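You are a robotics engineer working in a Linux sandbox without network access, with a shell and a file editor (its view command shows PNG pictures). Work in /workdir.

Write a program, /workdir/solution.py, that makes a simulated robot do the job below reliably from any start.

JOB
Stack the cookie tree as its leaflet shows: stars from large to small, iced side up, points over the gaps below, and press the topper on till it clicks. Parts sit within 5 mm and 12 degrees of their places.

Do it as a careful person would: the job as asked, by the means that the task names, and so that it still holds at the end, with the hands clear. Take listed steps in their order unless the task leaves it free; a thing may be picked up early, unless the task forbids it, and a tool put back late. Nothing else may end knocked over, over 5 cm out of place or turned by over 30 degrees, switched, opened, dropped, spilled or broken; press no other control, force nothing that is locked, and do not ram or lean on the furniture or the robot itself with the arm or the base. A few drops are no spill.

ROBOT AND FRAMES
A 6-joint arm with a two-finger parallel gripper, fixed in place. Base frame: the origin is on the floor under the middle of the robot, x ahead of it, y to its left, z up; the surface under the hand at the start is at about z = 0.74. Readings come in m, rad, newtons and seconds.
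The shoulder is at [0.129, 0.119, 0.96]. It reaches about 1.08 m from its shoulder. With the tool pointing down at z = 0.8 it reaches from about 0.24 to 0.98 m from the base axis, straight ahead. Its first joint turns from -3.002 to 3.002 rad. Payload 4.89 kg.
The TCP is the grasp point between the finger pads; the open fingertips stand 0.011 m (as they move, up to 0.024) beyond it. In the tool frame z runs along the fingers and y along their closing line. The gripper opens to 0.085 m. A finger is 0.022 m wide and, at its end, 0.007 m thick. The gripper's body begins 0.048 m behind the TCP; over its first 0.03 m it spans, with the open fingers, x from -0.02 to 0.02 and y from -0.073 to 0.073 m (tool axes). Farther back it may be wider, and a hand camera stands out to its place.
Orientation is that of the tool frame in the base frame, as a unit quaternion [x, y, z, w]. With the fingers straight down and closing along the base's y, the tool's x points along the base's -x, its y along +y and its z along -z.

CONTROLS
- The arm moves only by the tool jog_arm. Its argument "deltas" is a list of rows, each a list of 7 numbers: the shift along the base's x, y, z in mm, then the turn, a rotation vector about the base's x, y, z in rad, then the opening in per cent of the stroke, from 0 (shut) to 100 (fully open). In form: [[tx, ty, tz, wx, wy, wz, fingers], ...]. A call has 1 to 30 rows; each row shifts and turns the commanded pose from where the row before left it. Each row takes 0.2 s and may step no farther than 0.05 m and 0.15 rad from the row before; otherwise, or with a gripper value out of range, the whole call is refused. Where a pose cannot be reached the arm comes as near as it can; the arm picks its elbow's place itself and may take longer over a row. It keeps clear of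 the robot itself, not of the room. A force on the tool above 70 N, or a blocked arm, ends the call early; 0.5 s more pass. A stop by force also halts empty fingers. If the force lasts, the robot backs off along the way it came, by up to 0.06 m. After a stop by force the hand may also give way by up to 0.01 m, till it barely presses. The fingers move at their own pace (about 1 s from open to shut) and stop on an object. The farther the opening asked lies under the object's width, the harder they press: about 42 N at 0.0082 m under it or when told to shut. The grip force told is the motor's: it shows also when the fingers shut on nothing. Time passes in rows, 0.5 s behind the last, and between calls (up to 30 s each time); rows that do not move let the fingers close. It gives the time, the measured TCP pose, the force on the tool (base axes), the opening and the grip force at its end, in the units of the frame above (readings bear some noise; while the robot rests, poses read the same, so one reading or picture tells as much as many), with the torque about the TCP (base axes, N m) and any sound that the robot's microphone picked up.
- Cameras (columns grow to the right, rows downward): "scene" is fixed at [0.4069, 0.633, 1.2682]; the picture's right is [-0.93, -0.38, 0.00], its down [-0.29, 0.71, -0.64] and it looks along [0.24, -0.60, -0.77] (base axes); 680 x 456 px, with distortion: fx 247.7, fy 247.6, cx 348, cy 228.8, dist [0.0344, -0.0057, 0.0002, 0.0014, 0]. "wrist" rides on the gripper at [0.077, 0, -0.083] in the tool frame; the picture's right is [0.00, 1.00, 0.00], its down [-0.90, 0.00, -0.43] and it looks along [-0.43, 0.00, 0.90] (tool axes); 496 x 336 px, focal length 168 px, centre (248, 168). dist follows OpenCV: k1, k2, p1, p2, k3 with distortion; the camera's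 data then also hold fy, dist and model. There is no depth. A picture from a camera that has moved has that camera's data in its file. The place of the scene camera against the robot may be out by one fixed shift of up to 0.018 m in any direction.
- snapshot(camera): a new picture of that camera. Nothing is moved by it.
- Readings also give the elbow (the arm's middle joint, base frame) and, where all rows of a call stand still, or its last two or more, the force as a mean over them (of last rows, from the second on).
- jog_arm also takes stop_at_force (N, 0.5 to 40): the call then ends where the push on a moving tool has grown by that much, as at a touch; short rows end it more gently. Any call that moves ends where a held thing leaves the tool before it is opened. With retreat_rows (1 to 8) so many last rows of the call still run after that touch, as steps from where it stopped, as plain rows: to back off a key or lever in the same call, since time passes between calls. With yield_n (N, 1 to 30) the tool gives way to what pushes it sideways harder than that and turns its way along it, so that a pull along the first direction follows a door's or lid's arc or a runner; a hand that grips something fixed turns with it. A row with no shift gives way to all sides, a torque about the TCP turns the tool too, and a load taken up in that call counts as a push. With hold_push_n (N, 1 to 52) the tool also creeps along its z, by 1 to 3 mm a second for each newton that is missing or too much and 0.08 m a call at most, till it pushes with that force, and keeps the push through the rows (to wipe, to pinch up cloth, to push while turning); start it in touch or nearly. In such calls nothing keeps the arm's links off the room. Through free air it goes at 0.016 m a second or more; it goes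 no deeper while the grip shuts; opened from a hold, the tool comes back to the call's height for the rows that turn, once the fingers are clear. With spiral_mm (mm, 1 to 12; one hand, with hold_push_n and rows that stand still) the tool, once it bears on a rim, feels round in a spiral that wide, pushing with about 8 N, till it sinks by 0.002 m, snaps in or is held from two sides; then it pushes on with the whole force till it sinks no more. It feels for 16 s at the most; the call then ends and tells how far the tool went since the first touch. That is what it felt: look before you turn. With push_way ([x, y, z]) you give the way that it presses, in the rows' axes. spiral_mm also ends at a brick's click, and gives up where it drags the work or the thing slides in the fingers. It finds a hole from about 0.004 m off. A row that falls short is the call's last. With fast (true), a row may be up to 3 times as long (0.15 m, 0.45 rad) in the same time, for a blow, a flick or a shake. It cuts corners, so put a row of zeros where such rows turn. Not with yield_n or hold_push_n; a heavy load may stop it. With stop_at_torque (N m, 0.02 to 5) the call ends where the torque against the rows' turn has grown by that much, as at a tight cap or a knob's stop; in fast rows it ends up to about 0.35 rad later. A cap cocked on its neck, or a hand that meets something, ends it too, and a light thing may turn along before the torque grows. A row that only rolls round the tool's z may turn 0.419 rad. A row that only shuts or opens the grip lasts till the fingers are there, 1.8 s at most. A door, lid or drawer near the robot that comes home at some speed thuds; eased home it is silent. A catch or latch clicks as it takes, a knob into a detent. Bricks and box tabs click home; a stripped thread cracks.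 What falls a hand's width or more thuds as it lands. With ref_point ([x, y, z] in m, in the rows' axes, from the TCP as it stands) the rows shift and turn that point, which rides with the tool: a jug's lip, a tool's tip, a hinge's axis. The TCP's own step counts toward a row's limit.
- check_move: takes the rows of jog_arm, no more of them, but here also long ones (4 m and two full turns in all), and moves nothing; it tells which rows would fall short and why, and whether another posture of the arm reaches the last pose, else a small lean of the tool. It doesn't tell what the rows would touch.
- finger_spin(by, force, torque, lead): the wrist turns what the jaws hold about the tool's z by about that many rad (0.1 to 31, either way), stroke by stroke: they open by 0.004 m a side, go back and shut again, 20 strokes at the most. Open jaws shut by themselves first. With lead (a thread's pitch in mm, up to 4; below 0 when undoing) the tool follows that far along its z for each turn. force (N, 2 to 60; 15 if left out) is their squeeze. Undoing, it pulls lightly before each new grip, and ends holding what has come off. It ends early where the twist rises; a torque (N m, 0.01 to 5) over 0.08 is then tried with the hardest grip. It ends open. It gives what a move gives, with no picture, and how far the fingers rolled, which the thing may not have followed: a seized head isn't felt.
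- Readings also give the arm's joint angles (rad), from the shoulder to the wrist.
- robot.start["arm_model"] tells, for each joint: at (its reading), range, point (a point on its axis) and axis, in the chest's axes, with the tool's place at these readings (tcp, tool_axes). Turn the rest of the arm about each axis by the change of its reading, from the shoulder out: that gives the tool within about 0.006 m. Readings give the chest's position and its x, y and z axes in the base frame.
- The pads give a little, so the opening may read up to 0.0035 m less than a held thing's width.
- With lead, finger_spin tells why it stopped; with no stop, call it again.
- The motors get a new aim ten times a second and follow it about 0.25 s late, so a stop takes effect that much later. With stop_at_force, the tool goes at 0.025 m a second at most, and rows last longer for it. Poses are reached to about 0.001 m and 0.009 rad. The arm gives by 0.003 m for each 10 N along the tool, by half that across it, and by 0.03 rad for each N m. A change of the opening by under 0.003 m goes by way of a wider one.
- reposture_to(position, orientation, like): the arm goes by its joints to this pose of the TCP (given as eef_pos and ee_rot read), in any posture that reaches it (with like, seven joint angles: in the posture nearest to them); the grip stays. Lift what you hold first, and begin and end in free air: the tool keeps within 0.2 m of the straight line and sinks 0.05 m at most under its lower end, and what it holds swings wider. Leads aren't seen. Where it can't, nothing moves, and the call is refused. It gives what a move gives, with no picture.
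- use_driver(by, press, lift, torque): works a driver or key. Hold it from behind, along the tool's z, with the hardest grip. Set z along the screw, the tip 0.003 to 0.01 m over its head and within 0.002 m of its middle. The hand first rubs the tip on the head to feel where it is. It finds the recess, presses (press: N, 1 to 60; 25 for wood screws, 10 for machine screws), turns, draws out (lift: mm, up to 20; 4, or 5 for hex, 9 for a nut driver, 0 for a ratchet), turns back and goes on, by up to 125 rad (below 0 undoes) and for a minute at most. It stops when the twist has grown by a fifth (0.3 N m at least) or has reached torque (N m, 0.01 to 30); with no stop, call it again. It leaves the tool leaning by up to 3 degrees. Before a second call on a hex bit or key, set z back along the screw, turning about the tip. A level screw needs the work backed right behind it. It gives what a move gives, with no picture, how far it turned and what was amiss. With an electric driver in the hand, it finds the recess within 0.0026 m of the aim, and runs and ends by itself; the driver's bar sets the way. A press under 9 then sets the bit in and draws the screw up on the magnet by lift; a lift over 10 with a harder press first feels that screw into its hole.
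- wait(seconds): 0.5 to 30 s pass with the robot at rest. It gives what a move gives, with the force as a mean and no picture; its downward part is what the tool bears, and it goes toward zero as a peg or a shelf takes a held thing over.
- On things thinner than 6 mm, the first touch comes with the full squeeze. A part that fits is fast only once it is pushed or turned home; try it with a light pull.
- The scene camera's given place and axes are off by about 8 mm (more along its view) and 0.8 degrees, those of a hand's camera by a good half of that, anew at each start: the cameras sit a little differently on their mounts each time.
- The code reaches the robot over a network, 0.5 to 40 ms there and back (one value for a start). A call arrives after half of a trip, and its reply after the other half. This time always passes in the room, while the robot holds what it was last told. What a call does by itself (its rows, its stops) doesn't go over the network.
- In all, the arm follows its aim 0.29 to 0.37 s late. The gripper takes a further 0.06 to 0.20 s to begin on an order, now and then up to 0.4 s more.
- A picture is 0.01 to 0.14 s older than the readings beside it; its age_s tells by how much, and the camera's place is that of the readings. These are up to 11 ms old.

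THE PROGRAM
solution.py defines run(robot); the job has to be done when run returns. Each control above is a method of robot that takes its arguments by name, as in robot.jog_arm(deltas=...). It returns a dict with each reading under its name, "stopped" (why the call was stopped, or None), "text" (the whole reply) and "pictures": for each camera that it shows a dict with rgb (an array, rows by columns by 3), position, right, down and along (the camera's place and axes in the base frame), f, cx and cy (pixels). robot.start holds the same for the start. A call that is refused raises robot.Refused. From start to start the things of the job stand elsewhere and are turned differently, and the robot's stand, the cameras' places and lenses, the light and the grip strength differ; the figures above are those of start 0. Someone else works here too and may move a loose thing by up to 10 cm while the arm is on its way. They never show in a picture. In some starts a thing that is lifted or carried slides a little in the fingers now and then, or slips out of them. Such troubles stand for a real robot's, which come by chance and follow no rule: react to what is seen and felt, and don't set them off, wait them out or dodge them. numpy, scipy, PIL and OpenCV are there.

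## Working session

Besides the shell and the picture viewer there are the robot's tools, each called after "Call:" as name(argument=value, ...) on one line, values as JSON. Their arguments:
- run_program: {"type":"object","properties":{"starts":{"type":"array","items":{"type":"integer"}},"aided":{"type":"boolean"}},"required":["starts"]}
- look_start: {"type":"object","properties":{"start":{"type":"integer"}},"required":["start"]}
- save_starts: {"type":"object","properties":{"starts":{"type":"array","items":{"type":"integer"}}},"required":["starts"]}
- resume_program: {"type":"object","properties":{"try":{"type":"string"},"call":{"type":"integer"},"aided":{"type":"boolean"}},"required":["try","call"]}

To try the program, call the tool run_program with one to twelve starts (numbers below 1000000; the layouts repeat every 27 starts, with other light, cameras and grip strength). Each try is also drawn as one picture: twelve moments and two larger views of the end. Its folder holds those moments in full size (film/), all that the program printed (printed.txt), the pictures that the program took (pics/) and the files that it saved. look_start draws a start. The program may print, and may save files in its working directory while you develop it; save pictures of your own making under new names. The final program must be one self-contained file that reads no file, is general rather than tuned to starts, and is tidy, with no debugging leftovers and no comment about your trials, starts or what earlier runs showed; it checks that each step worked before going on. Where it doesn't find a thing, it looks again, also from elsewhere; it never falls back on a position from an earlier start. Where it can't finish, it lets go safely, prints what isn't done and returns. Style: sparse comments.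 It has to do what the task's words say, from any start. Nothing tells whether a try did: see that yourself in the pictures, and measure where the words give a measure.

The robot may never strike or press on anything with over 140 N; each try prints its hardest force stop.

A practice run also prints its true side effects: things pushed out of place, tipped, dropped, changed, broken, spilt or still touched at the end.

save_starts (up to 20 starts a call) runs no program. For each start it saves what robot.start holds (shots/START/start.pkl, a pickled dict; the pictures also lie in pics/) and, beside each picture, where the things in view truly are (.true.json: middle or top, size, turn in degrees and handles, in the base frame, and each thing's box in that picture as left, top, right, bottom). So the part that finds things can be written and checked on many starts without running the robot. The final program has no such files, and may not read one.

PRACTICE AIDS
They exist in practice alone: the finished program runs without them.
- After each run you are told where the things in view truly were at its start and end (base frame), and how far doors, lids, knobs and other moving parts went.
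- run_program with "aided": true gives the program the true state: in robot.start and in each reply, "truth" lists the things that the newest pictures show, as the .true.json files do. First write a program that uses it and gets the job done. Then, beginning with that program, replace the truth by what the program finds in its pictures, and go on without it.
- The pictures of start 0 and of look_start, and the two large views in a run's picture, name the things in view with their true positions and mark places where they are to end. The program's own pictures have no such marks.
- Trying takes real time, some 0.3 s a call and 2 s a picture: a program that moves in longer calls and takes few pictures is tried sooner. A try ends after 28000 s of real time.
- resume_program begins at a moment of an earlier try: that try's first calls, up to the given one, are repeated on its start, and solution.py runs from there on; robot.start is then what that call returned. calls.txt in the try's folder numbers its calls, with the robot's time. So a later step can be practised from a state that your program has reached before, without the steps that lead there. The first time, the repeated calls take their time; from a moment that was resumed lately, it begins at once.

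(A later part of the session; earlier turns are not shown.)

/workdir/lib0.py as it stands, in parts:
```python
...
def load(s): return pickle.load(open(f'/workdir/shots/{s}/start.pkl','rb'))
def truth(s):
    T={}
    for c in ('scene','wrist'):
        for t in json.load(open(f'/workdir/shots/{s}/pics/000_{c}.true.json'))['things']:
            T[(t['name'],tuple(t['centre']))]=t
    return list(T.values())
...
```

View /workdir/pics/a.png

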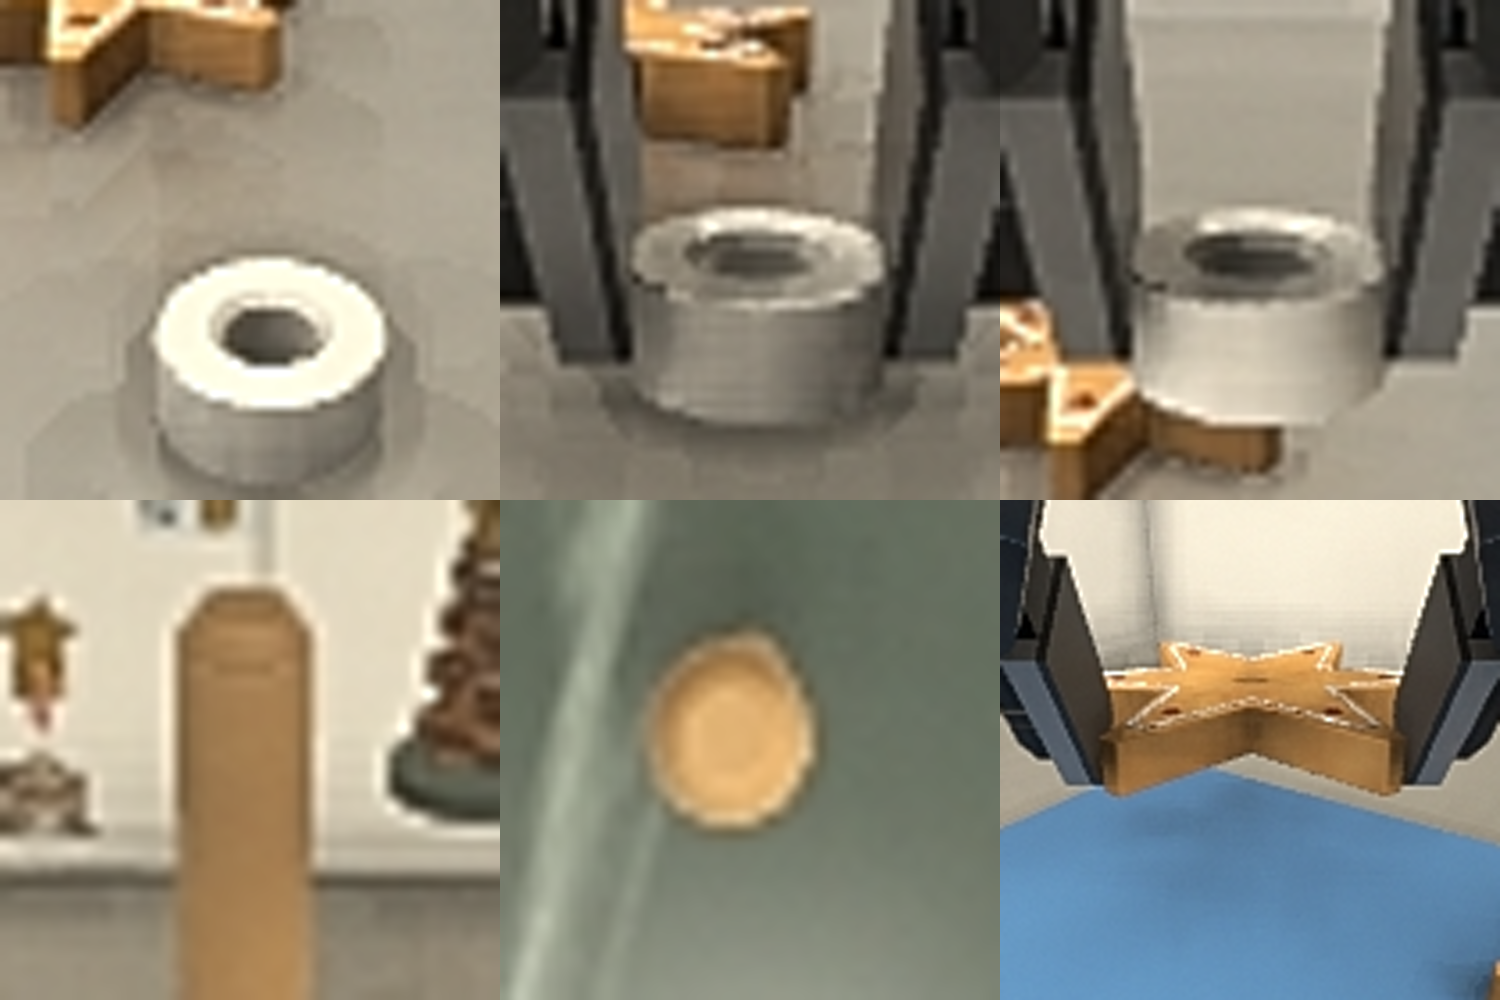

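```bash
cd /workdir; cat > kin_test.py <<'E'
from lib0 import *
from scipy.spatial.transform import Rotation as Rot
DOWN=np.diag([-1.,1,-1])
def ori(h,t): return Rot.from_euler('ZY',[h,-t],degrees=True).as_matrix()@DOWN
B=np.array([.06,0,.96])
def arm(p,R):
    a=R[:,2]; W=p-.242*a; rho=np.hypot(*(W-B)[:2])
    if rho<.2: return None
    q1=np.arctan2(W[1],W[0]-.06)-np.arcsin(.134/rho)
    n=np.array([-np.sin(q1),np.cos(q1),0]);u=np.array([np.cos(q1),np.sin(q1),0])
    e=np.cross(n,a);e/=np.linalg.norm(e);W2=W+.1*e
    s=(W2-B)@u;z=W2[2]-.96;D=np.hypot(s,z)
    if D>.8169: return None
    al=np.arctan2(z,s)+np.arccos((.425**2+D*D-.392**2)/(2*.425*D))
    E=B+.425*(u*np.cos(al)+np.array([0,0,1])*np.sin(al))
    return D,q1,E+.007*n,[(B+.138*n,E+.138*n,.055),(E,E+.14*n,.06),(E+.007*n,W2-.127*n,.04),(W2-.147*n,W2,.042),(W2+.01*e,W,.042),(W-.02*a,W+.15*a,.042)]
def clear(caps,st):
    P=np.c_[np.tile(st[:2],(20,1)),np.linspace(.76,.959,20)]; o=[]
    for a,b,r in caps:
        t=np.clip((P-a)@(b-a)/((b-a)@(b-a)),0,1); o.append(np.linalg.norm(P-a-t[:,None]*(b-a),axis=1).min()-r-.004)
    return np.array(o)
if __name__=='__main__':
  for p,q in (([0.856, 0.5049, 0.8162],[-0.286, 0.93, 0.065, 0.222]),([0.8571, 0.5099, 0.8246],[-0.287, 0.931, 0.063, 0.217]),([0.8502, 0.5021, 0.82],[-0.287, 0.933, 0.063, 0.206]),([0.8473, 0.4994, 0.771],[-0.28, 0.912, 0.088, 0.287]),([0.828, 0.5021, 0.838],[-0.256, 0.927, 0.079, 0.262])):
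    r=arm(np.array(p),Rot.from_quat(q).as_matrix()); print(r[0],clear(r[3],np.array([.686,.238])).round(3))
  print(arm(np.array([0.8, 0.2487, 1.1012]),DOWN)[:3],'true 0.152 [0.3381, 0.0513, 1.2778]')
  for s in range(27):
    T=truth(s); st=np.array([t for t in T if t['name']=='tree stand'][0]['centre'])
    for t in T:
        if t['name']=='tree stand': continue
        C=np.array(t['centre']);R_=t['size'][0]/2; ok=[]
        if R_<.02: hs=range(-180,180,10);off=.003
        elif R_<.04: hs=t['yaw']+30+60*np.arange(6);off=.003
        else: hs=t['yaw']+30+60*np.arange(6);off=R_*.866
        for h in hs:
            for tl in (0,10,20,25,30,35,40):
                R=ori(h,tl);f=np.array([np.cos(np.radians(h)),np.sin(np.radians(h)),0]);good=True
                for up in (0,.035):
                    r=arm(C+[0,0,up-.005]-f*off-R@[.011,0,.02],R)
                    if r is None or not .22<r[0]<.812 or clear(r[3],st).min()<.012: good=False
                if good: ok.append((int((h+180)%360-180),tl))
        n35=[o for o in ok if o[1]>=35]
        if len(n35)<(1 if R_>.02 else 4) : print(s,t['size'][0],C,len(ok),ok[:14])
E
python3 kin_test.py
```

```text
0.7338263315927456 [0.328 0.287 0.018 0.025 0.125 0.187]
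0.7399047383327134 [0.328 0.286 0.029 0.036 0.132 0.197]
0.7335725592945445 [0.332 0.293 0.026 0.029 0.126 0.19 ]
0.7014744728838138 [ 0.316  0.277 -0.019 -0.015  0.108  0.137]
0.6941657931069616 [ 0.366  0.327  0.012 -0.001  0.123  0.17 ]
(np.float64(0.7710515002532021), np.float64(0.1517206728142267), array([0.33834727, 0.04963944, 1.27738419])) true 0.152 [0.3381, 0.0513, 1.2778]
6 0.024 [0.901 0.63  0.745] 3 [(30, 40), (40, 40), (50, 40)]
```

```bash
cd /workdir; python3 -c "
from kin_test import *
L=pickle.load(open('runs/007_start0/L.pkl','rb'))
for tag,r,p,T in L[:19]:
    st=[t for t in T if t['name']=='tree stand']
    a=arm(np.array(r['eef_pos']),Rot.from_quat(r['ee_rot']).as_matrix())
    print(tag,r['eef_pos'],r['elbow'],a[2].round(3),[(t['centre'],t['tilt'],t['yaw']) for t in st],clear(a[3],np.array(st[0]['centre'] if st else [.686,.238])).round(3)[2:4], a[3][2][1].round(3))
"
```

```text
before [0.828, 0.5021, 0.838] [0.3826, 0.1468, 1.1914] [0.384 0.149 1.192] [([0.691, 0.234, 0.855], 4, 73.0)] [0.015 0.   ] [0.693 0.284 0.992]
closed [0.8473, 0.4995, 0.7712] [0.4125, 0.1492, 1.1443] [0.412 0.152 1.144] [([0.703, 0.214, 0.865], 15, 71.0)] [ 0.01  -0.004] [0.704 0.273 0.913]
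lifted [0.8467, 0.4994, 0.8199] [0.4003, 0.1444, 1.1706] [0.398 0.147 1.172] [([0.7, 0.221, 0.862], 11, 71.0)] [ 0.005 -0.011] [0.704 0.273 0.962]
waited [0.8467, 0.4994, 0.8198] [0.4003, 0.1444, 1.1706] [0.398 0.147 1.172] [([0.698, 0.219, 0.862], 11, 76.0)] [ 0.007 -0.008] [0.704 0.273 0.962]
moved [0.8466, 0.499, 0.8205] [0.4004, 0.1491, 1.1725] [0.398 0.147 1.172] [([0.699, 0.219, 0.862], 11, 77.0)] [ 0.007 -0.008] [0.704 0.273 0.963]
after [0.8475, 0.4995, 0.8199] [0.4002, 0.1457, 1.1717] [0.398 0.147 1.171] [([0.694, 0.216, 0.861], 11, 77.0)] [ 0.008 -0.003] [0.705 0.273 0.961]
before [0.8514, 0.5023, 0.8206] [0.4013, 0.1542, 1.1596] [0.403 0.153 1.159] [([0.685, 0.236, 0.849], 0, 77.0)] [0.027 0.031] [0.732 0.292 0.998]
closed [0.8584, 0.5057, 0.8187] [0.4053, 0.1549, 1.1541] [0.406 0.154 1.154] [([0.685, 0.236, 0.85], 0, 77.0)] [0.02  0.028] [0.733 0.293 0.988]
lifted [0.8502, 0.5021, 0.82] [0.4031, 0.1534, 1.1593] [0.403 0.153 1.159] [([0.685, 0.236, 0.849], 0, 77.0)] [0.027 0.031] [0.732 0.293 0.998]
waited [0.8502, 0.5022, 0.8199] [0.4031, 0.1534, 1.1593] [0.403 0.153 1.159] [([0.685, 0.236, 0.849], 0, 77.0)] [0.027 0.031] [0.732 0.293 0.998]
moved [0.8503, 0.5013, 0.8197] [0.4074, 0.1527, 1.159] [0.403 0.153 1.159] [([0.685, 0.236, 0.849], 0, 77.0)] [0.027 0.032] [0.732 0.292 0.999]
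after [0.8505, 0.5022, 0.8181] [0.4037, 0.1519, 1.1581] [0.404 0.153 1.158] [([0.685, 0.236, 0.849], 0, 77.0)] [0.026 0.031] [0.733 0.293 0.997]
before [0.8507, 0.5021, 0.8186] [0.4037, 0.1519, 1.1581] [0.404 0.153 1.158] [([0.685, 0.236, 0.849], 0, 77.0)] [0.027 0.032] [0.733 0.293 0.998]
closed [0.8584, 0.506, 0.8155] [0.4057, 0.1531, 1.1515] [0.407 0.155 1.151] [([0.685, 0.236, 0.849], 0, 77.0)] [0.021 0.03 ] [0.735 0.295 0.988]
lifted [0.8515, 0.5021, 0.8184] [0.4035, 0.1495, 1.1579] [0.404 0.153 1.157] [([0.685, 0.236, 0.849], 0, 77.0)] [0.027 0.032] [0.733 0.293 0.997]
waited [0.8515, 0.5023, 0.8185] [0.4035, 0.1495, 1.1579] [0.404 0.154 1.157] [([0.685, 0.236, 0.849], 0, 77.0)] [0.027 0.032] [0.733 0.293 0.997]
moved [0.8507, 0.5022, 0.8171] [0.4029, 0.1532, 1.1571] [0.404 0.154 1.157] [([0.685, 0.236, 0.849], 0, 77.0)] [0.027 0.032] [0.733 0.293 0.997]
after [0.8506, 0.5027, 0.8216] [0.4033, 0.1536, 1.1632] [0.402 0.153 1.16 ] [([0.685, 0.236, 0.849], 0, 77.0)] [0.027 0.031] [0.731 0.293 0.999]
before [0.5849, 0.432, 0.8162] [0.2984, 0.0762, 1.306] [0.296 0.077 1.305] [([0.685, 0.236, 0.849], 0, 77.0)] [0.143 0.136] [0.526 0.144 0.995]
```

View /workdir/runs/007_start0/film.png

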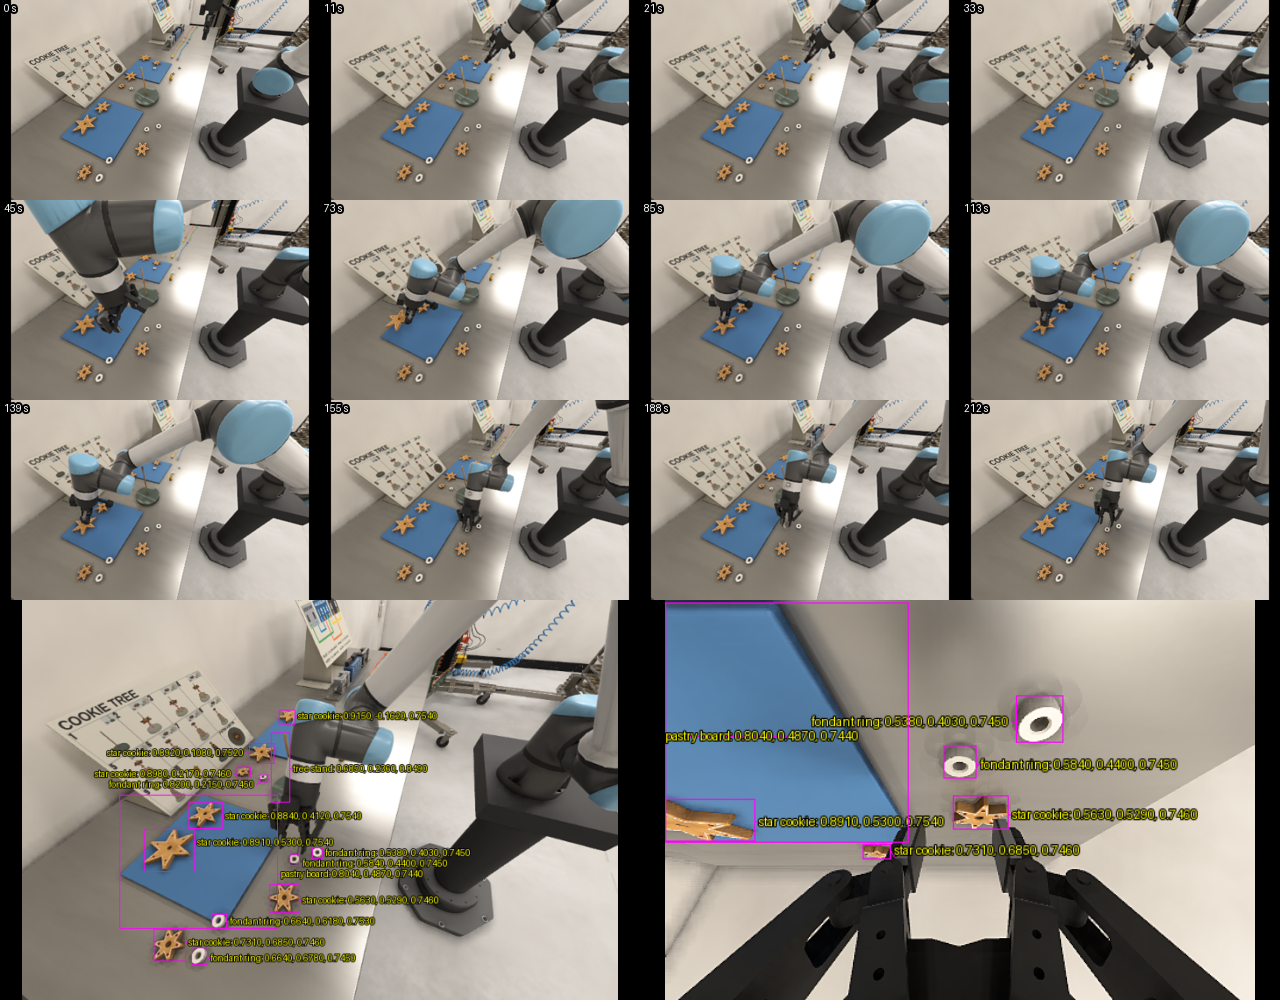

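```bash
cd /workdir; sed -i 's/W2-.127\*n,.04)/W2-.127*n,.06)/; s/W2,.042)/W2,.056)/; s/W,.042)/W,.056)/; s/len(n35)<(1 if R_>.02 else 4)/len(n35)<(2 if R_>.02 else 6)/' kin_test.py; python3 kin_test.py | tail -n +7
```

```text
6 0.024 [0.901 0.63  0.745] 3 [(30, 40), (40, 40), (50, 40)]
17 0.084 [0.854 0.371 0.754] 8 [(-152, 0), (-92, 0), (-32, 0), (28, 0), (88, 0), (88, 10), (88, 40), (148, 0)]
```

```bash
mkdir -p /workdir/src; cd /workdir/src; cat > a_geo.py <<'E'
"""Stack the cookie tree: a ring and a star in turn, large to small, then the topper."""
import itertools

import cv2
import numpy as np
from scipy.spatial.transform import Rotation

TABLE = 0.74
BOARD_THICK = 0.008
BASE_RADIUS, BASE_THICK = 0.075, 0.020
ROD_RADIUS, ROD_TOP = 0.004, 0.219
RING_RADIUS, RING_THICK = 0.012, 0.011
STAR_RADII = [0.057 - 0.005 * k for k in range(8)]
STAR_THICK, STAR_TIP = 0.012, 0.0025
SOCKET_RADIUS, TOPPER_HEIGHT, PLATE_THICK = 0.010, 0.046, 0.009

STROKE = 0.0853
PAD = 0.011
SHOULDER = np.array([0.06, 0.0, 0.96])
UP = np.array([0.0, 0.0, 1.0])
DOWN = np.diag([-1.0, 1.0, -1.0])


class GiveUp(Exception):
    pass


# ---------------------------------------------------------------- poses

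def pose(position=(0, 0, 0), rotation=None):
    result = np.eye(4)
    result[:3, 3] = position
    if rotation is not None:
        result[:3, :3] = rotation
    return result


def spin(axis, degrees):
    return Rotation.from_euler(axis, degrees, degrees=True).as_matrix()


def aim(heading, tilt):
    """Tool axes with the fingers leaning towards heading and the camera behind them."""
    return spin("ZY", [heading, -tilt]) @ DOWN


def twist(six):
    return pose(six[:3], Rotation.from_rotvec(six[3:]).as_matrix())


def shifted(frame, shift):
    return pose(frame[:3, 3] + shift, frame[:3, :3])


def inverse(frame):
    return pose(-frame[:3, :3].T @ frame[:3, 3], frame[:3, :3].T)


def carry(frame, points):
    return points @ np.swapaxes(frame[..., :3, :3], -1, -2) + frame[..., None, :3, 3]


def unit(vectors):
    return vectors / (np.linalg.norm(vectors, axis=-1, keepdims=True) + 1e-12)


def wrap(degrees, period=360.0):
    return (degrees + period / 2) % period - period / 2


def level(heading):
    return np.array([np.cos(np.radians(heading)), np.sin(np.radians(heading)), 0.0])


def yaw_of(frame):
    return np.degrees(np.arctan2(frame[1, 0], frame[0, 0]))


def lean_of(frame):
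    return np.degrees(np.arccos(np.clip(frame[2, 2], -1, 1)))


def bearing(point):
    return np.degrees(np.arctan2(point[1], point[0] - SHOULDER[0]))


def apart(a, b):
    return np.linalg.norm((a[:3, 3] - b[:3, 3])[:2])


def tool_angles(frame):
    angles = Rotation.from_matrix(frame[:3, :3] @ DOWN).as_euler("ZYX", degrees=True)
    outward = bearing(frame[:3, 3])
    angles[0] = outward + wrap(angles[0] - outward)
    return angles


def line(start, end, step, turn=7.0, ease=False):
    """Tool poses from start (left out) to end; the wrist never turns through its limit."""
    a, b = tool_angles(start), tool_angles(end)
    length = max(np.linalg.norm(end[:3, 3] - start[:3, 3]) / step, np.abs(b - a).sum() / turn)
    count = int(length * (1.3 if ease else 1.0)) + 1
    share = np.arange(1, count + 1)[:, None] / count
    if ease:
        share = 0.4 * share + 0.6 * share ** 2 * (3 - 2 * share)
    poses = np.tile(np.eye(4), (count, 1, 1))
    poses[:, :3, :3] = spin("ZYX", a + share * (b - a)) @ DOWN
    poses[:, :3, 3] = start[:3, 3] + share * (end[:3, 3] - start[:3, 3])
    return poses


# ---------------------------------------------------------------- shapes

def circle(radius, z, count=32):
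    angle = np.arange(count) * 2 * np.pi / count
    return np.c_[radius * np.cos(angle), radius * np.sin(angle), np.full(count, z)]


def prism(outline, shift):
    return np.vstack([outline, outline + shift])


def corners(box):
    return np.array(list(itertools.product(*box)))


def star_outline(radius, valley, tip, points=6):
    half = np.pi / points
    point = np.array([[valley * np.cos(half), -valley * np.sin(half), 0],
                      [radius, -tip, 0], [radius, tip, 0]])
    return np.vstack([point @ spin("z", k * 360 / points).T for k in range(points)])


def star_pieces(outline, shift):
    points = [np.roll(outline, -k, axis=0)[:4] for k in range(0, len(outline), 3)]
    return [prism(flat, shift) for flat in points + [outline[::3]]]


class Shape:
    """Convex pieces and closed surface lines, each with the kind of edge it shows."""

    def __init__(self, kind, radius, height, pieces, lines=()):
        self.kind, self.radius, self.height = kind, radius, height
        self.pieces, self.lines = pieces, lines
        self.points = np.vstack([piece for piece, _ in pieces])


def star_shape(radius):
    outline = star_outline(radius, max(0.44 * radius, 0.013), STAR_TIP)
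    pieces = [(piece, "warm") for piece in star_pieces(outline, STAR_THICK * UP)]
    icing = 0.84 * outline + (STAR_THICK + 0.0003) * UP
    return Shape("star", radius, STAR_THICK, pieces, [(icing, "icing")])


def ring_shape():
    rim = circle(RING_RADIUS, 0)
    lines = [(rim + RING_THICK * UP, "any"), (circle(0.005, RING_THICK - 0.0015, 16), "hole")]
    return Shape("ring", RING_RADIUS, RING_THICK, [(prism(rim, RING_THICK * UP), "any")], lines)


def topper_shape():
    socket = np.vstack([prism(circle(SOCKET_RADIUS, 0), 0.014 * UP), circle(0.006, 0.019)])
    outline = star_outline(0.017, 0.0085, 0.0005, 5) @ spin("y", -90).T
    outline += [PLATE_THICK / -2, 0, TOPPER_HEIGHT - 0.017]
    pieces = [socket] + star_pieces(outline, [PLATE_THICK, 0, 0])
    return Shape("topper", 0.016, TOPPER_HEIGHT, [(piece, "warm") for piece in pieces])


def stand_shape():
    rod = np.vstack([circle(ROD_RADIUS, BASE_THICK), circle(ROD_RADIUS, ROD_TOP - 0.002),
                     circle(0.0022, ROD_TOP)])
    base = prism(circle(BASE_RADIUS, 0, 64), BASE_THICK * UP)
    return Shape("stand", BASE_RADIUS, ROD_TOP, [(rod, "warm"), (base, "any")])


STARS = [star_shape(radius) for radius in STAR_RADII]
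RING, TOPPER, STAND = ring_shape(), topper_shape(), stand_shape()


class Thing:
    """A shape whose frame stands in the middle of its underside."""

    def __init__(self, shape, frame):
        self.shape, self.frame = shape, frame

    @property
    def middle(self):
        return self.frame[:3, 3] + self.frame[:3, 2] * self.shape.height / 2


def fingertip(opening):
    """How far the fingertips stand beyond the TCP; they swing on an arc."""
    return np.sqrt(0.05706 ** 2 - (opening / 2 - 0.0052) ** 2) - 0.0323


def hand_boxes(opening):
    """Boxes in the tool frame; the first four are the fingers."""
    tip, y = fingertip(opening), opening / 2
    finger = [((-PAD, PAD), (y, y + 0.0075), (tip - 0.037, tip)),
              ((-PAD, PAD), (y, y + 0.014), (tip - 0.037, tip - 0.008))]
    knuckle = [((-0.02, 0.02), (y - 0.004, y + 0.031), (-0.07, tip - 0.033))]
    body = [((-0.02, 0.02), (-0.04, 0.04), (-0.09, -0.048)),
            ((-0.02, 0.02), (-0.068, 0.068), (-0.115, -0.065)),
            ((-0.039, 0.039), (-0.039, 0.039), (-0.2, -0.092)),
            ((-0.057, -0.03), (-0.023, 0.023), (-0.125, -0.095)),
            ((0.062, 0.104), (-0.018, 0.018), (-0.122, -0.086)),
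            ((0.035, 0.07), (-0.01, 0.01), (-0.135, -0.105))]

    def both(boxes):
        return boxes + [(xs, (-ys[1], -ys[0]), zs) for xs, ys, zs in boxes]

    return np.array(both(finger) + both(knuckle) + body)


def box_skin(box, spacing):
    axes = [np.linspace(low, high, int((high - low) / spacing) + 2) for low, high in box]
    grid = np.stack(np.meshgrid(*axes), -1).reshape(-1, 3)
    return grid[((grid == box[:, 0]) | (grid == box[:, 1])).any(1)]


def arm_links(tools):
    """Whether each tool pose is in easy reach, and the links as (end, end, radius)."""
    along = tools[:, :3, 2]
    wrist = tools[:, :3, 3] - 0.242 * along
    offset = wrist - SHOULDER
    span = np.hypot(offset[:, 0], offset[:, 1])
    swing = np.arctan2(offset[:, 1], offset[:, 0]) - np.arcsin(0.134 / np.maximum(span, 0.14))
    out = np.c_[np.cos(swing), np.sin(swing), 0 * swing]
    side = np.cross(UP, out)
    back = np.cross(side, along)
    knee = wrist + 0.1 * unit(back)
    ahead, rise = ((knee - SHOULDER) * out).sum(1), knee[:, 2] - SHOULDER[2]
    stretch = np.hypot(ahead, rise)
    slope = np.arctan2(rise, ahead) + np.arccos(
        np.clip((0.425 ** 2 - 0.392 ** 2 + stretch ** 2) / (0.85 * stretch), -1, 1))
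    elbow = SHOULDER + 0.425 * (out * np.cos(slope)[:, None] + UP * np.sin(slope)[:, None])
    roll = (tools[:, :3, 1] * side).sum(1)
    easy = ((stretch < 0.811) & (ahead > 0.16) & (span > 0.27) & (roll > -0.96)
            & (np.linalg.norm(back, axis=1) > 0.4))
    links = [(SHOULDER + 0.138 * side, elbow + 0.138 * side, 0.06),
             (elbow, elbow + 0.14 * side, 0.065),
             (elbow + 0.007 * side, knee - 0.127 * side, 0.06),
             (knee - 0.147 * side, knee, 0.056), (knee, wrist, 0.056)]
    return easy, links

E
cat > b_room.py <<'E'

# ---------------------------------------------------------------- free space

CELL = 0.002
GRID_X, GRID_Y = np.arange(0.1, 1.3, CELL), np.arange(-0.8, 1.0, CELL)
GRID = np.stack(np.meshgrid(GRID_X, GRID_Y, indexing="ij"), -1)


def cell_of(points):
    index = np.rint((points[..., :2] - GRID[0, 0]) / CELL).astype(int)
    return np.clip(index[..., 0], 0, len(GRID_X) - 1), np.clip(index[..., 1], 0, len(GRID_Y) - 1)


def disc(radius):
    reach = int(round(radius / CELL))
    return cv2.getStructuringElement(cv2.MORPH_ELLIPSE, (2 * reach + 1,) * 2)


def paint(image, points, value):
    """Fill the outline of a convex piece into a map of the table."""
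    cells = (points[:, 1::-1] - GRID[0, 0, ::-1]) / CELL
    cv2.fillConvexPoly(image, cv2.convexHull(np.rint(cells * 16).astype(np.int32)), value, shift=4)


class Space:
    """A height map of what stands on the table, and the rod."""

    def __init__(self, ground, things=(), stand=None):
        height = ground.copy()
        pieces = [carry(thing.frame, piece) for thing in things for piece, _ in thing.shape.pieces]
        self.rod = None
        if stand is not None:
            pieces.append(carry(stand.frame, STAND.pieces[1][0]))
            self.rod = stand.frame[:3, 3] + np.linspace(BASE_THICK, ROD_TOP, 41)[:, None] * UP
        layer = np.zeros_like(height)
        for piece in sorted(pieces, key=lambda piece: piece[:, 2].max()):
            paint(layer, piece, float(piece[:, 2].max()))
        self.height = np.maximum(height, layer)
        self.grown = {}

    def under(self, points, margin):
        if margin not in self.grown:
            kernel = disc(margin) if margin < 0.02 else np.ones(disc(margin).shape, np.uint8)
            self.grown[margin] = cv2.dilate(self.height, kernel)
        return self.grown[margin][cell_of(points)]

    def above(self, tools, points, margin, gap):
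        points = carry(tools, points)
        return (points[..., 2] - self.under(points, margin)).min(1) > gap

    def arm_free(self, tools, slack):
        free, links = arm_links(tools)
        for a, b, radius in links:
            spine = a[:, None] + np.linspace(0, 1, 6)[:, None] * (b - a)[:, None]
            free &= (spine[..., 2] - self.under(spine, 0.05)).min(1) > radius
            if self.rod is not None:
                to_rod, axis = self.rod[::4] - a[:, None], (b - a)[:, None]
                share = np.clip((to_rod * axis).sum(2) / (axis ** 2).sum(2), 0, 1)
                distance = np.linalg.norm(to_rod - share[..., None] * axis, axis=2).min(1)
                free &= distance > radius + 0.012 + slack
        return free

    def rod_gap(self, tools, boxes):
        if self.rod is None:
            return np.ones(len(tools))
        rod = ((self.rod - tools[:, None, :3, 3]) @ tools[:, :3, :3])[:, :, None]
        outside = np.maximum(np.maximum(boxes[..., 0] - rod, rod - boxes[..., 1]), 0)
        return np.linalg.norm(outside, axis=3).min((1, 2)) - ROD_RADIUS

    def free(self, tools, opening, load=None, margin=0.002, gap=0.0):
        """Which tool poses keep arm, hand and load (a Thing in the tool frame) off everything."""
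        tools = np.reshape(tools, (-1, 4, 4))
        free = self.arm_free(tools, gap)
        tools, boxes = tools[free], hand_boxes(opening)
        if not len(tools):
            return free
        fingers = np.vstack([box_skin(box, 0.005) for box in boxes[:4]])
        body = np.vstack([box_skin(box, 0.02) for box in boxes[4:]])
        clear = self.above(tools, fingers, margin, gap) & self.above(tools, body, 0.01, gap + 0.002)
        if load is not None:
            points = carry(load.frame, load.shape.points)
            clear &= self.above(tools, points, 0.01, gap)
            boxes = np.vstack([boxes, [np.c_[points.min(0), points.max(0)]]])
        free[free] = clear & (self.rod_gap(tools, boxes) > 0.004 + gap)
        return free

    def route(self, start, goal, opening, load=None):
        """Corner poses of a free way from start to goal, or None."""
        def passable(a, b):
            poses = line(a, b, 0.01, 4.0)
            from_ends = np.min([np.linalg.norm(poses[:, :3, 3] - end[:3, 3], axis=1)
                                for end in (start, goal)], axis=0)
            far = from_ends > 0.04
            leaving = np.linalg.norm(poses[:, :3, 3] - start[:3, 3], axis=1) < 0.04
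            near = ~far & ~(leaving & hemmed_in & (b[2, 3] > a[2, 3] + 0.02))
            return (self.free(poses[far], opening, load, 0.01, 0.01).all()
                    and self.free(poses[near], opening, load, 0.004, 0.001).all())

        def exits(end):
            inward = -level(bearing(end[:3, 3]))
            upright = aim(tool_angles(end)[0], 15)
            for height in (end[2, 3] + 0.04, 0.9, 1.02, 1.08):
                for pull, rotation in itertools.product((0, 0.06, 0.15, -0.06), (end[:3, :3], upright)):
                    if height >= end[2, 3]:
                        yield pose(end[:3, 3] + (height - end[2, 3]) * UP + pull * inward, rotation)

        def length(way):
            return sum(np.linalg.norm(b[:3, 3] - a[:3, 3]) + 0.03 for a, b in zip(way, way[1:]))

        hemmed_in = not self.free(start, opening, load, 0.004, 0.001)[0]
        if passable(start, goal):
            return [goal]
        firsts = [start] + [p for p in exits(start) if passable(start, p)]
        lasts = [goal] + [p for p in exits(goal) if passable(p, goal)]
        ways = sorted(([start, a, b, goal] for a in firsts for b in lasts), key=length)
        hub = pose((0.55, 0.15, 1.06), aim(10, 10))
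        for middle in ([], [hub]):
            for _, a, b, _ in ways[:: 1 + len(ways) // 150]:
                way = [a] + middle + [b]
                if all(passable(p, q) for p, q in zip(way, way[1:])):
                    return [p for p in way if p is not start and p is not goal] + [goal]
        return None

E
cat > c_arm.py <<'E'

# ---------------------------------------------------------------- motion

class Arm:
    """Moves the tool by absolute poses."""

    def __init__(self, robot):
        self.robot = robot
        self.read(robot.start)
        self.target, self.opening = self.tool, STROKE
        self.clicked = False

    def read(self, reply):
        self.reply, self.width = reply, reply["width"]
        self.tool = pose(reply["eef_pos"], Rotation.from_quat(reply["ee_rot"]).as_matrix())

    def send(self, poses, **options):
        """Go through these poses; tells why the arm stopped early, if it did."""
        for first in range(0, len(poses), 30):
            rows = []
            for step in poses[first:first + 30]:
                turn = Rotation.from_matrix(step[:3, :3] @ self.target[:3, :3].T).as_rotvec()
                shift = 1000 * (step[:3, 3] - self.target[:3, 3])
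                rows.append([float(v) for v in (*shift, *turn, min(100, 100 * self.opening / STROKE))])
                self.target = step
            self.read(self.robot.jog_arm(deltas=rows, **options))
            self.clicked |= "click" in self.reply["text"].lower()
            if self.reply["stopped"]:
                self.target = self.tool
                return self.reply["stopped"]
        return None

    def follow(self, way, step=0.045):
        ends = [self.target] + list(way)
        poses = [p for a, b in zip(ends, ends[1:]) for p in (*line(a, b, step, ease=True), b)]
        return self.send(poses)

    def feel(self, goal, step, force):
        return self.send(list(line(self.target, goal, step)), stop_at_force=force)

    def grip(self, opening):
        self.opening = float(np.clip(opening, 0, STROKE))
        self.send([self.target])

    def settle(self, goal, tolerance=0.0005):
        """The joints stick a little: nudge until the readings agree with the goal."""
        for _ in range(6):
            error = goal[:3, 3] - self.tool[:3, 3]
            if np.linalg.norm(error) < tolerance or self.send([shifted(self.target, 0.7 * error)]):
                break

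E
cat > ../build.sh <<'E'
#!/bin/bash
cd /workdir; cat "${@/#/src/}" > solution.py; python3 -m py_compile solution.py
E
chmod +x ../build.sh
cat > x_collect.py <<'E'

import pickle
def run(robot):
    arm=Arm(robot); L=[]; T={}
    def snap(tag,c='wrist'):
        r=robot.snapshot(camera=c)
        L.append((tag,{k:v for k,v in arm.reply.items() if k not in('pictures','truth')},r['pictures'][c],r['truth']))
        for t in r['truth']: T[(t['name'],tuple(t['centre']))]=t
    for t in robot.start['truth']: T[(t['name'],tuple(t['centre']))]=t
    st=[t for t in T.values() if t['name']=='tree stand'][0]['centre']
    stand=Thing(STAND,pose((st[0],st[1],TABLE)))
    ground=np.full(GRID.shape[:2],TABLE+.02,np.float32)
    ground+=np.clip((GRID[...,0]-st[0]-.27)*1.5,0,.3).astype(np.float32)
    sp=Space(ground,[],stand)
    def go(p,tag,op=STROKE):
        if not sp.free(p,op,None,.004,.002)[0]: return False
        w=sp.route(arm.target,p,op)
        if w is None: print('no route',tag); return False
        arm.opening=op
        s=arm.follow(w+[p])
        if s: print(tag,s)
        snap(tag); return True
    S=stand.frame[:3,3]
    go(pose((.6,.15,1.12),aim(0,0)),'first')
    for dx,dy,h,t in ((-.12,-.28,0,0),(.1,-.28,-45,0),(.12,0,0,10),(.1,.28,50,0),(-.12,.28,0,0),(-.12,.1,90,0),(-.15,0,0,20),(-.12,-.1,-90,0)):
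        p=S+[dx,dy,.29]
        for k in range(20):
            if go(pose(p-k*.015*level(bearing(p)),aim(h,t)),'survey'): break
    for h,t,b in ((-50,20,0),(10,35,0),(70,20,0),(10,0,0),(10,35,.03)):
        go(pose(S+(ROD_TOP+.045)*UP-b*level(h),aim(h,t)),'stand')
    things=[t for t in T.values() if t['name'] in('star cookie','fondant ring','sugar topper')]
    things.sort(key=lambda t:t['centre'][1])
    for t in things:
        C=np.array(t['centre']); b=bearing(C); z=.075 if t['name']=='sugar topper' else .06
        for h0,t0 in ((-40,5),(40,20),(0,35)):
            c=sorted(itertools.product(range(-90,91,15),(5,20,35),(0,.04,.08)),key=lambda c:abs(c[0]-h0)+abs(c[1]-t0)+c[2]*600)
            for h,tl,bk in c:
                if go(pose(C+z*UP-bk*level(b+h),aim(b+h,tl)),('part',t['name'],tuple(C))): break
    print(len(things),[t for t in T.values() if t['name'] in('sugar topper','pastry board')],set(t['name'] for t in T.values()))
    pickle.dump(L,open('L.pkl','wb'))
E
cd ..; ./build.sh a_geo.py b_room.py c_arm.py x_collect.py
```

```text
(no output)
```

Call:
run_program(starts=[0,4,15,22], aided=true)

```text
start 0: the program ran to its end; ended at 251 s after 118 calls; force stops 0; side effects: none; picture: runs/008_start0/film.png
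truly, at the start (base frame, m): tree stand middle [0.688, 0.242, 0.849], turned 73.0 degrees; fondant ring middle [0.538, 0.403, 0.745], turned -68.0 degrees; star cookie middle [0.89, 0.529, 0.754], turned -176.0 degrees; fondant ring middle [0.82, 0.215, 0.745], turned -80.0 degrees; star cookie middle [0.915, -0.162, 0.754], turned -141.0 degrees; fondant ring middle [0.664, 0.678, 0.745], turned -15.0 degrees; star cookie middle [0.892, 0.108, 0.752], turned -18.0 degrees; fondant ring middle [0.664, 0.618, 0.753], turned 112.0 degrees; star cookie middle [0.884, 0.412, 0.754], turned -14.0 degrees; fondant ring middle [0.586, 0.44, 0.745], turned 71.0 degrees; star cookie middle [0.784, -0.124, 0.754], turned 8.0 degrees; fondant ring middle [0.767, -0.046, 0.753], turned 57.0 degrees; star cookie middle [0.563, 0.529, 0.746], turned 22.0 degrees; fondant ring middle [0.612, -0.05, 0.745], turned 66.0 degrees; star cookie middle [0.731, 0.685, 0.746], turned 17.0 degrees; fondant ring middle [0.587, -0.14, 0.745], turned 144.0 degrees
truly, at the end (base frame, m): tree stand middle [0.688, 0.242, 0.849], turned 73.0 degrees; fondant ring middle [0.538, 0.403, 0.745], turned -68.0 degrees; star cookie middle [0.89, 0.529, 0.754], turned -176.0 degrees; star cookie middle [0.915, -0.162, 0.754], turned -141.0 degrees; fondant ring middle [0.664, 0.678, 0.745], turned -15.0 degrees; star cookie middle [0.892, 0.108, 0.752], turned -18.0 degrees; fondant ring middle [0.664, 0.618, 0.753], turned 112.0 degrees; star cookie middle [0.884, 0.412, 0.754], turned -14.0 degrees; star cookie middle [0.784, -0.124, 0.754], turned 8.0 degrees; star cookie middle [0.563, 0.529, 0.746], turned 22.0 degrees; star cookie middle [0.731, 0.685, 0.746], turned 17.0 degrees; pastry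 board middle [0.804, 0.487, 0.744], turned -90.0 degrees
15 [] {'star cookie', 'tree stand', 'fondant ring'}

start 4: the program ran to its end; ended at 252 s after 118 calls; force stops 0; side effects: none; picture: runs/008_start4/film.png
truly, at the start (base frame, m): tree stand middle [0.7, 0.19, 0.849], turned -90.0 degrees; fondant ring middle [0.629, 0.569, 0.753], turned -37.0 degrees; star cookie middle [0.884, 0.566, 0.754], turned 101.0 degrees; fondant ring middle [0.491, 0.318, 0.745], turned 77.0 degrees; star cookie middle [0.886, -0.157, 0.754], turned -134.0 degrees; fondant ring middle [0.537, 0.263, 0.745], turned -169.0 degrees; star cookie middle [0.858, 0.066, 0.754], turned 8.0 degrees; fondant ring middle [0.59, 0.239, 0.745], turned -41.0 degrees; star cookie middle [0.737, 0.399, 0.754], turned -50.0 degrees; fondant ring middle [0.554, -0.159, 0.745], turned 122.0 degrees; star cookie middle [0.725, -0.14, 0.754], turned 9.0 degrees; fondant ring middle [0.485, -0.151, 0.745], turned -31.0 degrees; star cookie middle [0.566, 0.147, 0.746], turned 76.0 degrees; fondant ring middle [0.854, 0.216, 0.745], turned -118.0 degrees; star cookie middle [0.873, 0.366, 0.754], turned 16.0 degrees; fondant ring middle [0.632, -0.197, 0.75], turned -170.0 degrees
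truly, at the end (base frame, m): tree stand middle [0.7, 0.19, 0.849], turned -90.0 degrees; fondant ring middle [0.629, 0.569, 0.753], turned -37.0 degrees; star cookie middle [0.884, 0.566, 0.754], turned 101.0 degrees; fondant ring middle [0.491, 0.318, 0.745], turned 77.0 degrees; star cookie middle [0.886, -0.157, 0.754], turned -134.0 degrees; fondant ring middle [0.537, 0.263, 0.745], turned -169.0 degrees; star cookie middle [0.858, 0.066, 0.754], turned 8.0 degrees; fondant ring middle [0.59, 0.239, 0.745], turned -41.0 degrees; star cookie middle [0.737, 0.399, 0.754], turned -50.0 degrees; fondant ring middle [0.554, -0.159, 0.745], turned 122.0 degrees; star cookie middle [0.725, -0.14, 0.754], turned 9.0 degrees; fondant ring middle [0.485, -0.151, 0.745], turned -31.0 degrees; star cookie middle [0.566, 0.147, 0.746], turned 76.0 degrees; fondant ring middle [0.854, 0.216, 0.745], turned -118.0 degrees; star cookie middle [0.873, 0.366, 0.754], turned 16.0 degrees; fondant ring middle [0.632, -0.197, 0.75], turned -170.0 degrees
15 [] {'fondant ring', 'tree stand', 'star cookie'}

start 15: the program ran to its end; ended at 255 s after 118 calls; force stops 0; side effects: none; picture: runs/008_start15/film.png
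truly, at the start (base frame, m): tree stand middle [0.584, 0.134, 0.849], turned 0.0 degrees; fondant ring middle [0.73, 0.461, 0.753], turned -49.0 degrees; star cookie middle [0.731, 0.549, 0.751], turned -176.0 degrees; fondant ring middle [0.511, 0.526, 0.751], turned 160.0 degrees; star cookie middle [0.42, -0.056, 0.746], turned -44.0 degrees; fondant ring middle [0.641, 0.509, 0.753], turned 172.0 degrees; star cookie middle [0.725, -0.089, 0.754], turned -49.0 degrees; fondant ring middle [0.42, 0.212, 0.745], turned -149.0 degrees; star cookie middle [0.728, 0.318, 0.754], turned 3.0 degrees; fondant ring middle [0.469, 0.171, 0.745], turned 29.0 degrees; star cookie middle [0.632, -0.292, 0.752], turned 169.0 degrees; fondant ring middle [0.623, -0.098, 0.753], turned -71.0 degrees; star cookie middle [0.412, 0.463, 0.746], turned -34.0 degrees; fondant ring middle [0.61, -0.178, 0.753], turned -14.0 degrees; star cookie middle [0.628, 0.331, 0.754], turned -37.0 degrees; fondant ring middle [0.625, -0.017, 0.753], turned 147.0 degrees
truly, at the end (base frame, m): tree stand middle [0.584, 0.134, 0.849], turned 0.0 degrees; fondant ring middle [0.73, 0.461, 0.753], turned -49.0 degrees; star cookie middle [0.731, 0.549, 0.751], turned -176.0 degrees; fondant ring middle [0.511, 0.526, 0.751], turned 160.0 degrees; star cookie middle [0.42, -0.056, 0.746], turned -44.0 degrees; fondant ring middle [0.641, 0.509, 0.753], turned 172.0 degrees; star cookie middle [0.725, -0.089, 0.754], turned -49.0 degrees; fondant ring middle [0.42, 0.212, 0.745], turned -149.0 degrees; star cookie middle [0.728, 0.318, 0.754], turned 3.0 degrees; fondant ring middle [0.469, 0.171, 0.745], turned 29.0 degrees; star cookie middle [0.632, -0.292, 0.752], turned 169.0 degrees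; fondant ring middle [0.623, -0.098, 0.753], turned -71.0 degrees; star cookie middle [0.412, 0.463, 0.746], turned -34.0 degrees; fondant ring middle [0.61, -0.178, 0.753], turned -14.0 degrees; sugar topper middle [0.749, 0.117, 0.763], turned 147.0 degrees; pastry board middle [0.655, 0.385, 0.744], turned -90.0 degrees
15 [] {'tree stand', 'fondant ring', 'star cookie'}

start 22: the program ran to its end; ended at 257 s after 118 calls; force stops 0; side effects: none; picture: runs/008_start22/film.png
truly, at the start (base frame, m): tree stand middle [0.681, 0.047, 0.849], turned -84.0 degrees; fondant ring middle [0.868, 0.49, 0.745], turned 84.0 degrees; star cookie middle [0.869, 0.347, 0.754], turned 134.0 degrees; fondant ring middle [0.816, 0.086, 0.745], turned 152.0 degrees; star cookie middle [0.912, -0.265, 0.754], turned 149.0 degrees; fondant ring middle [0.598, 0.194, 0.75], turned 155.0 degrees; star cookie middle [0.866, -0.037, 0.75], turned 83.0 degrees; fondant ring middle [0.552, 0.371, 0.745], turned 144.0 degrees; star cookie middle [0.835, 0.21, 0.754], turned -14.0 degrees; fondant ring middle [0.78, -0.105, 0.753], turned 39.0 degrees; star cookie middle [0.675, -0.294, 0.754], turned -27.0 degrees; fondant ring middle [0.78, -0.419, 0.745], turned -89.0 degrees; star cookie middle [0.529, -0.054, 0.746], turned 113.0 degrees; fondant ring middle [0.664, -0.158, 0.753], turned -20.0 degrees; star cookie middle [0.715, 0.254, 0.754], turned -48.0 degrees; fondant ring middle [0.609, -0.135, 0.75], turned 84.0 degrees
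truly, at the end (base frame, m): tree stand middle [0.681, 0.047, 0.849], turned -84.0 degrees; fondant ring middle [0.868, 0.49, 0.745], turned 84.0 degrees; star cookie middle [0.869, 0.347, 0.754], turned 134.0 degrees; star cookie middle [0.912, -0.265, 0.754], turned 149.0 degrees; fondant ring middle [0.598, 0.194, 0.75], turned 155.0 degrees; fondant ring middle [0.552, 0.371, 0.745], turned 144.0 degrees; star cookie middle [0.529, -0.054, 0.746], turned 113.0 degrees; star cookie middle [0.715, 0.254, 0.754], turned -48.0 degrees; fondant ring middle [0.609, -0.135, 0.75], turned 84.0 degrees; pastry board middle [0.755, 0.285, 0.744], turned -90.0 degrees
15 [] {'fondant ring', 'star cookie', 'tree stand'}
```

```bash
ls /workdir/runs
```

```text
003_start0
004_start0
005_start0
006_start0
007_start0
008_start0
008_start15
008_start22
008_start4
```

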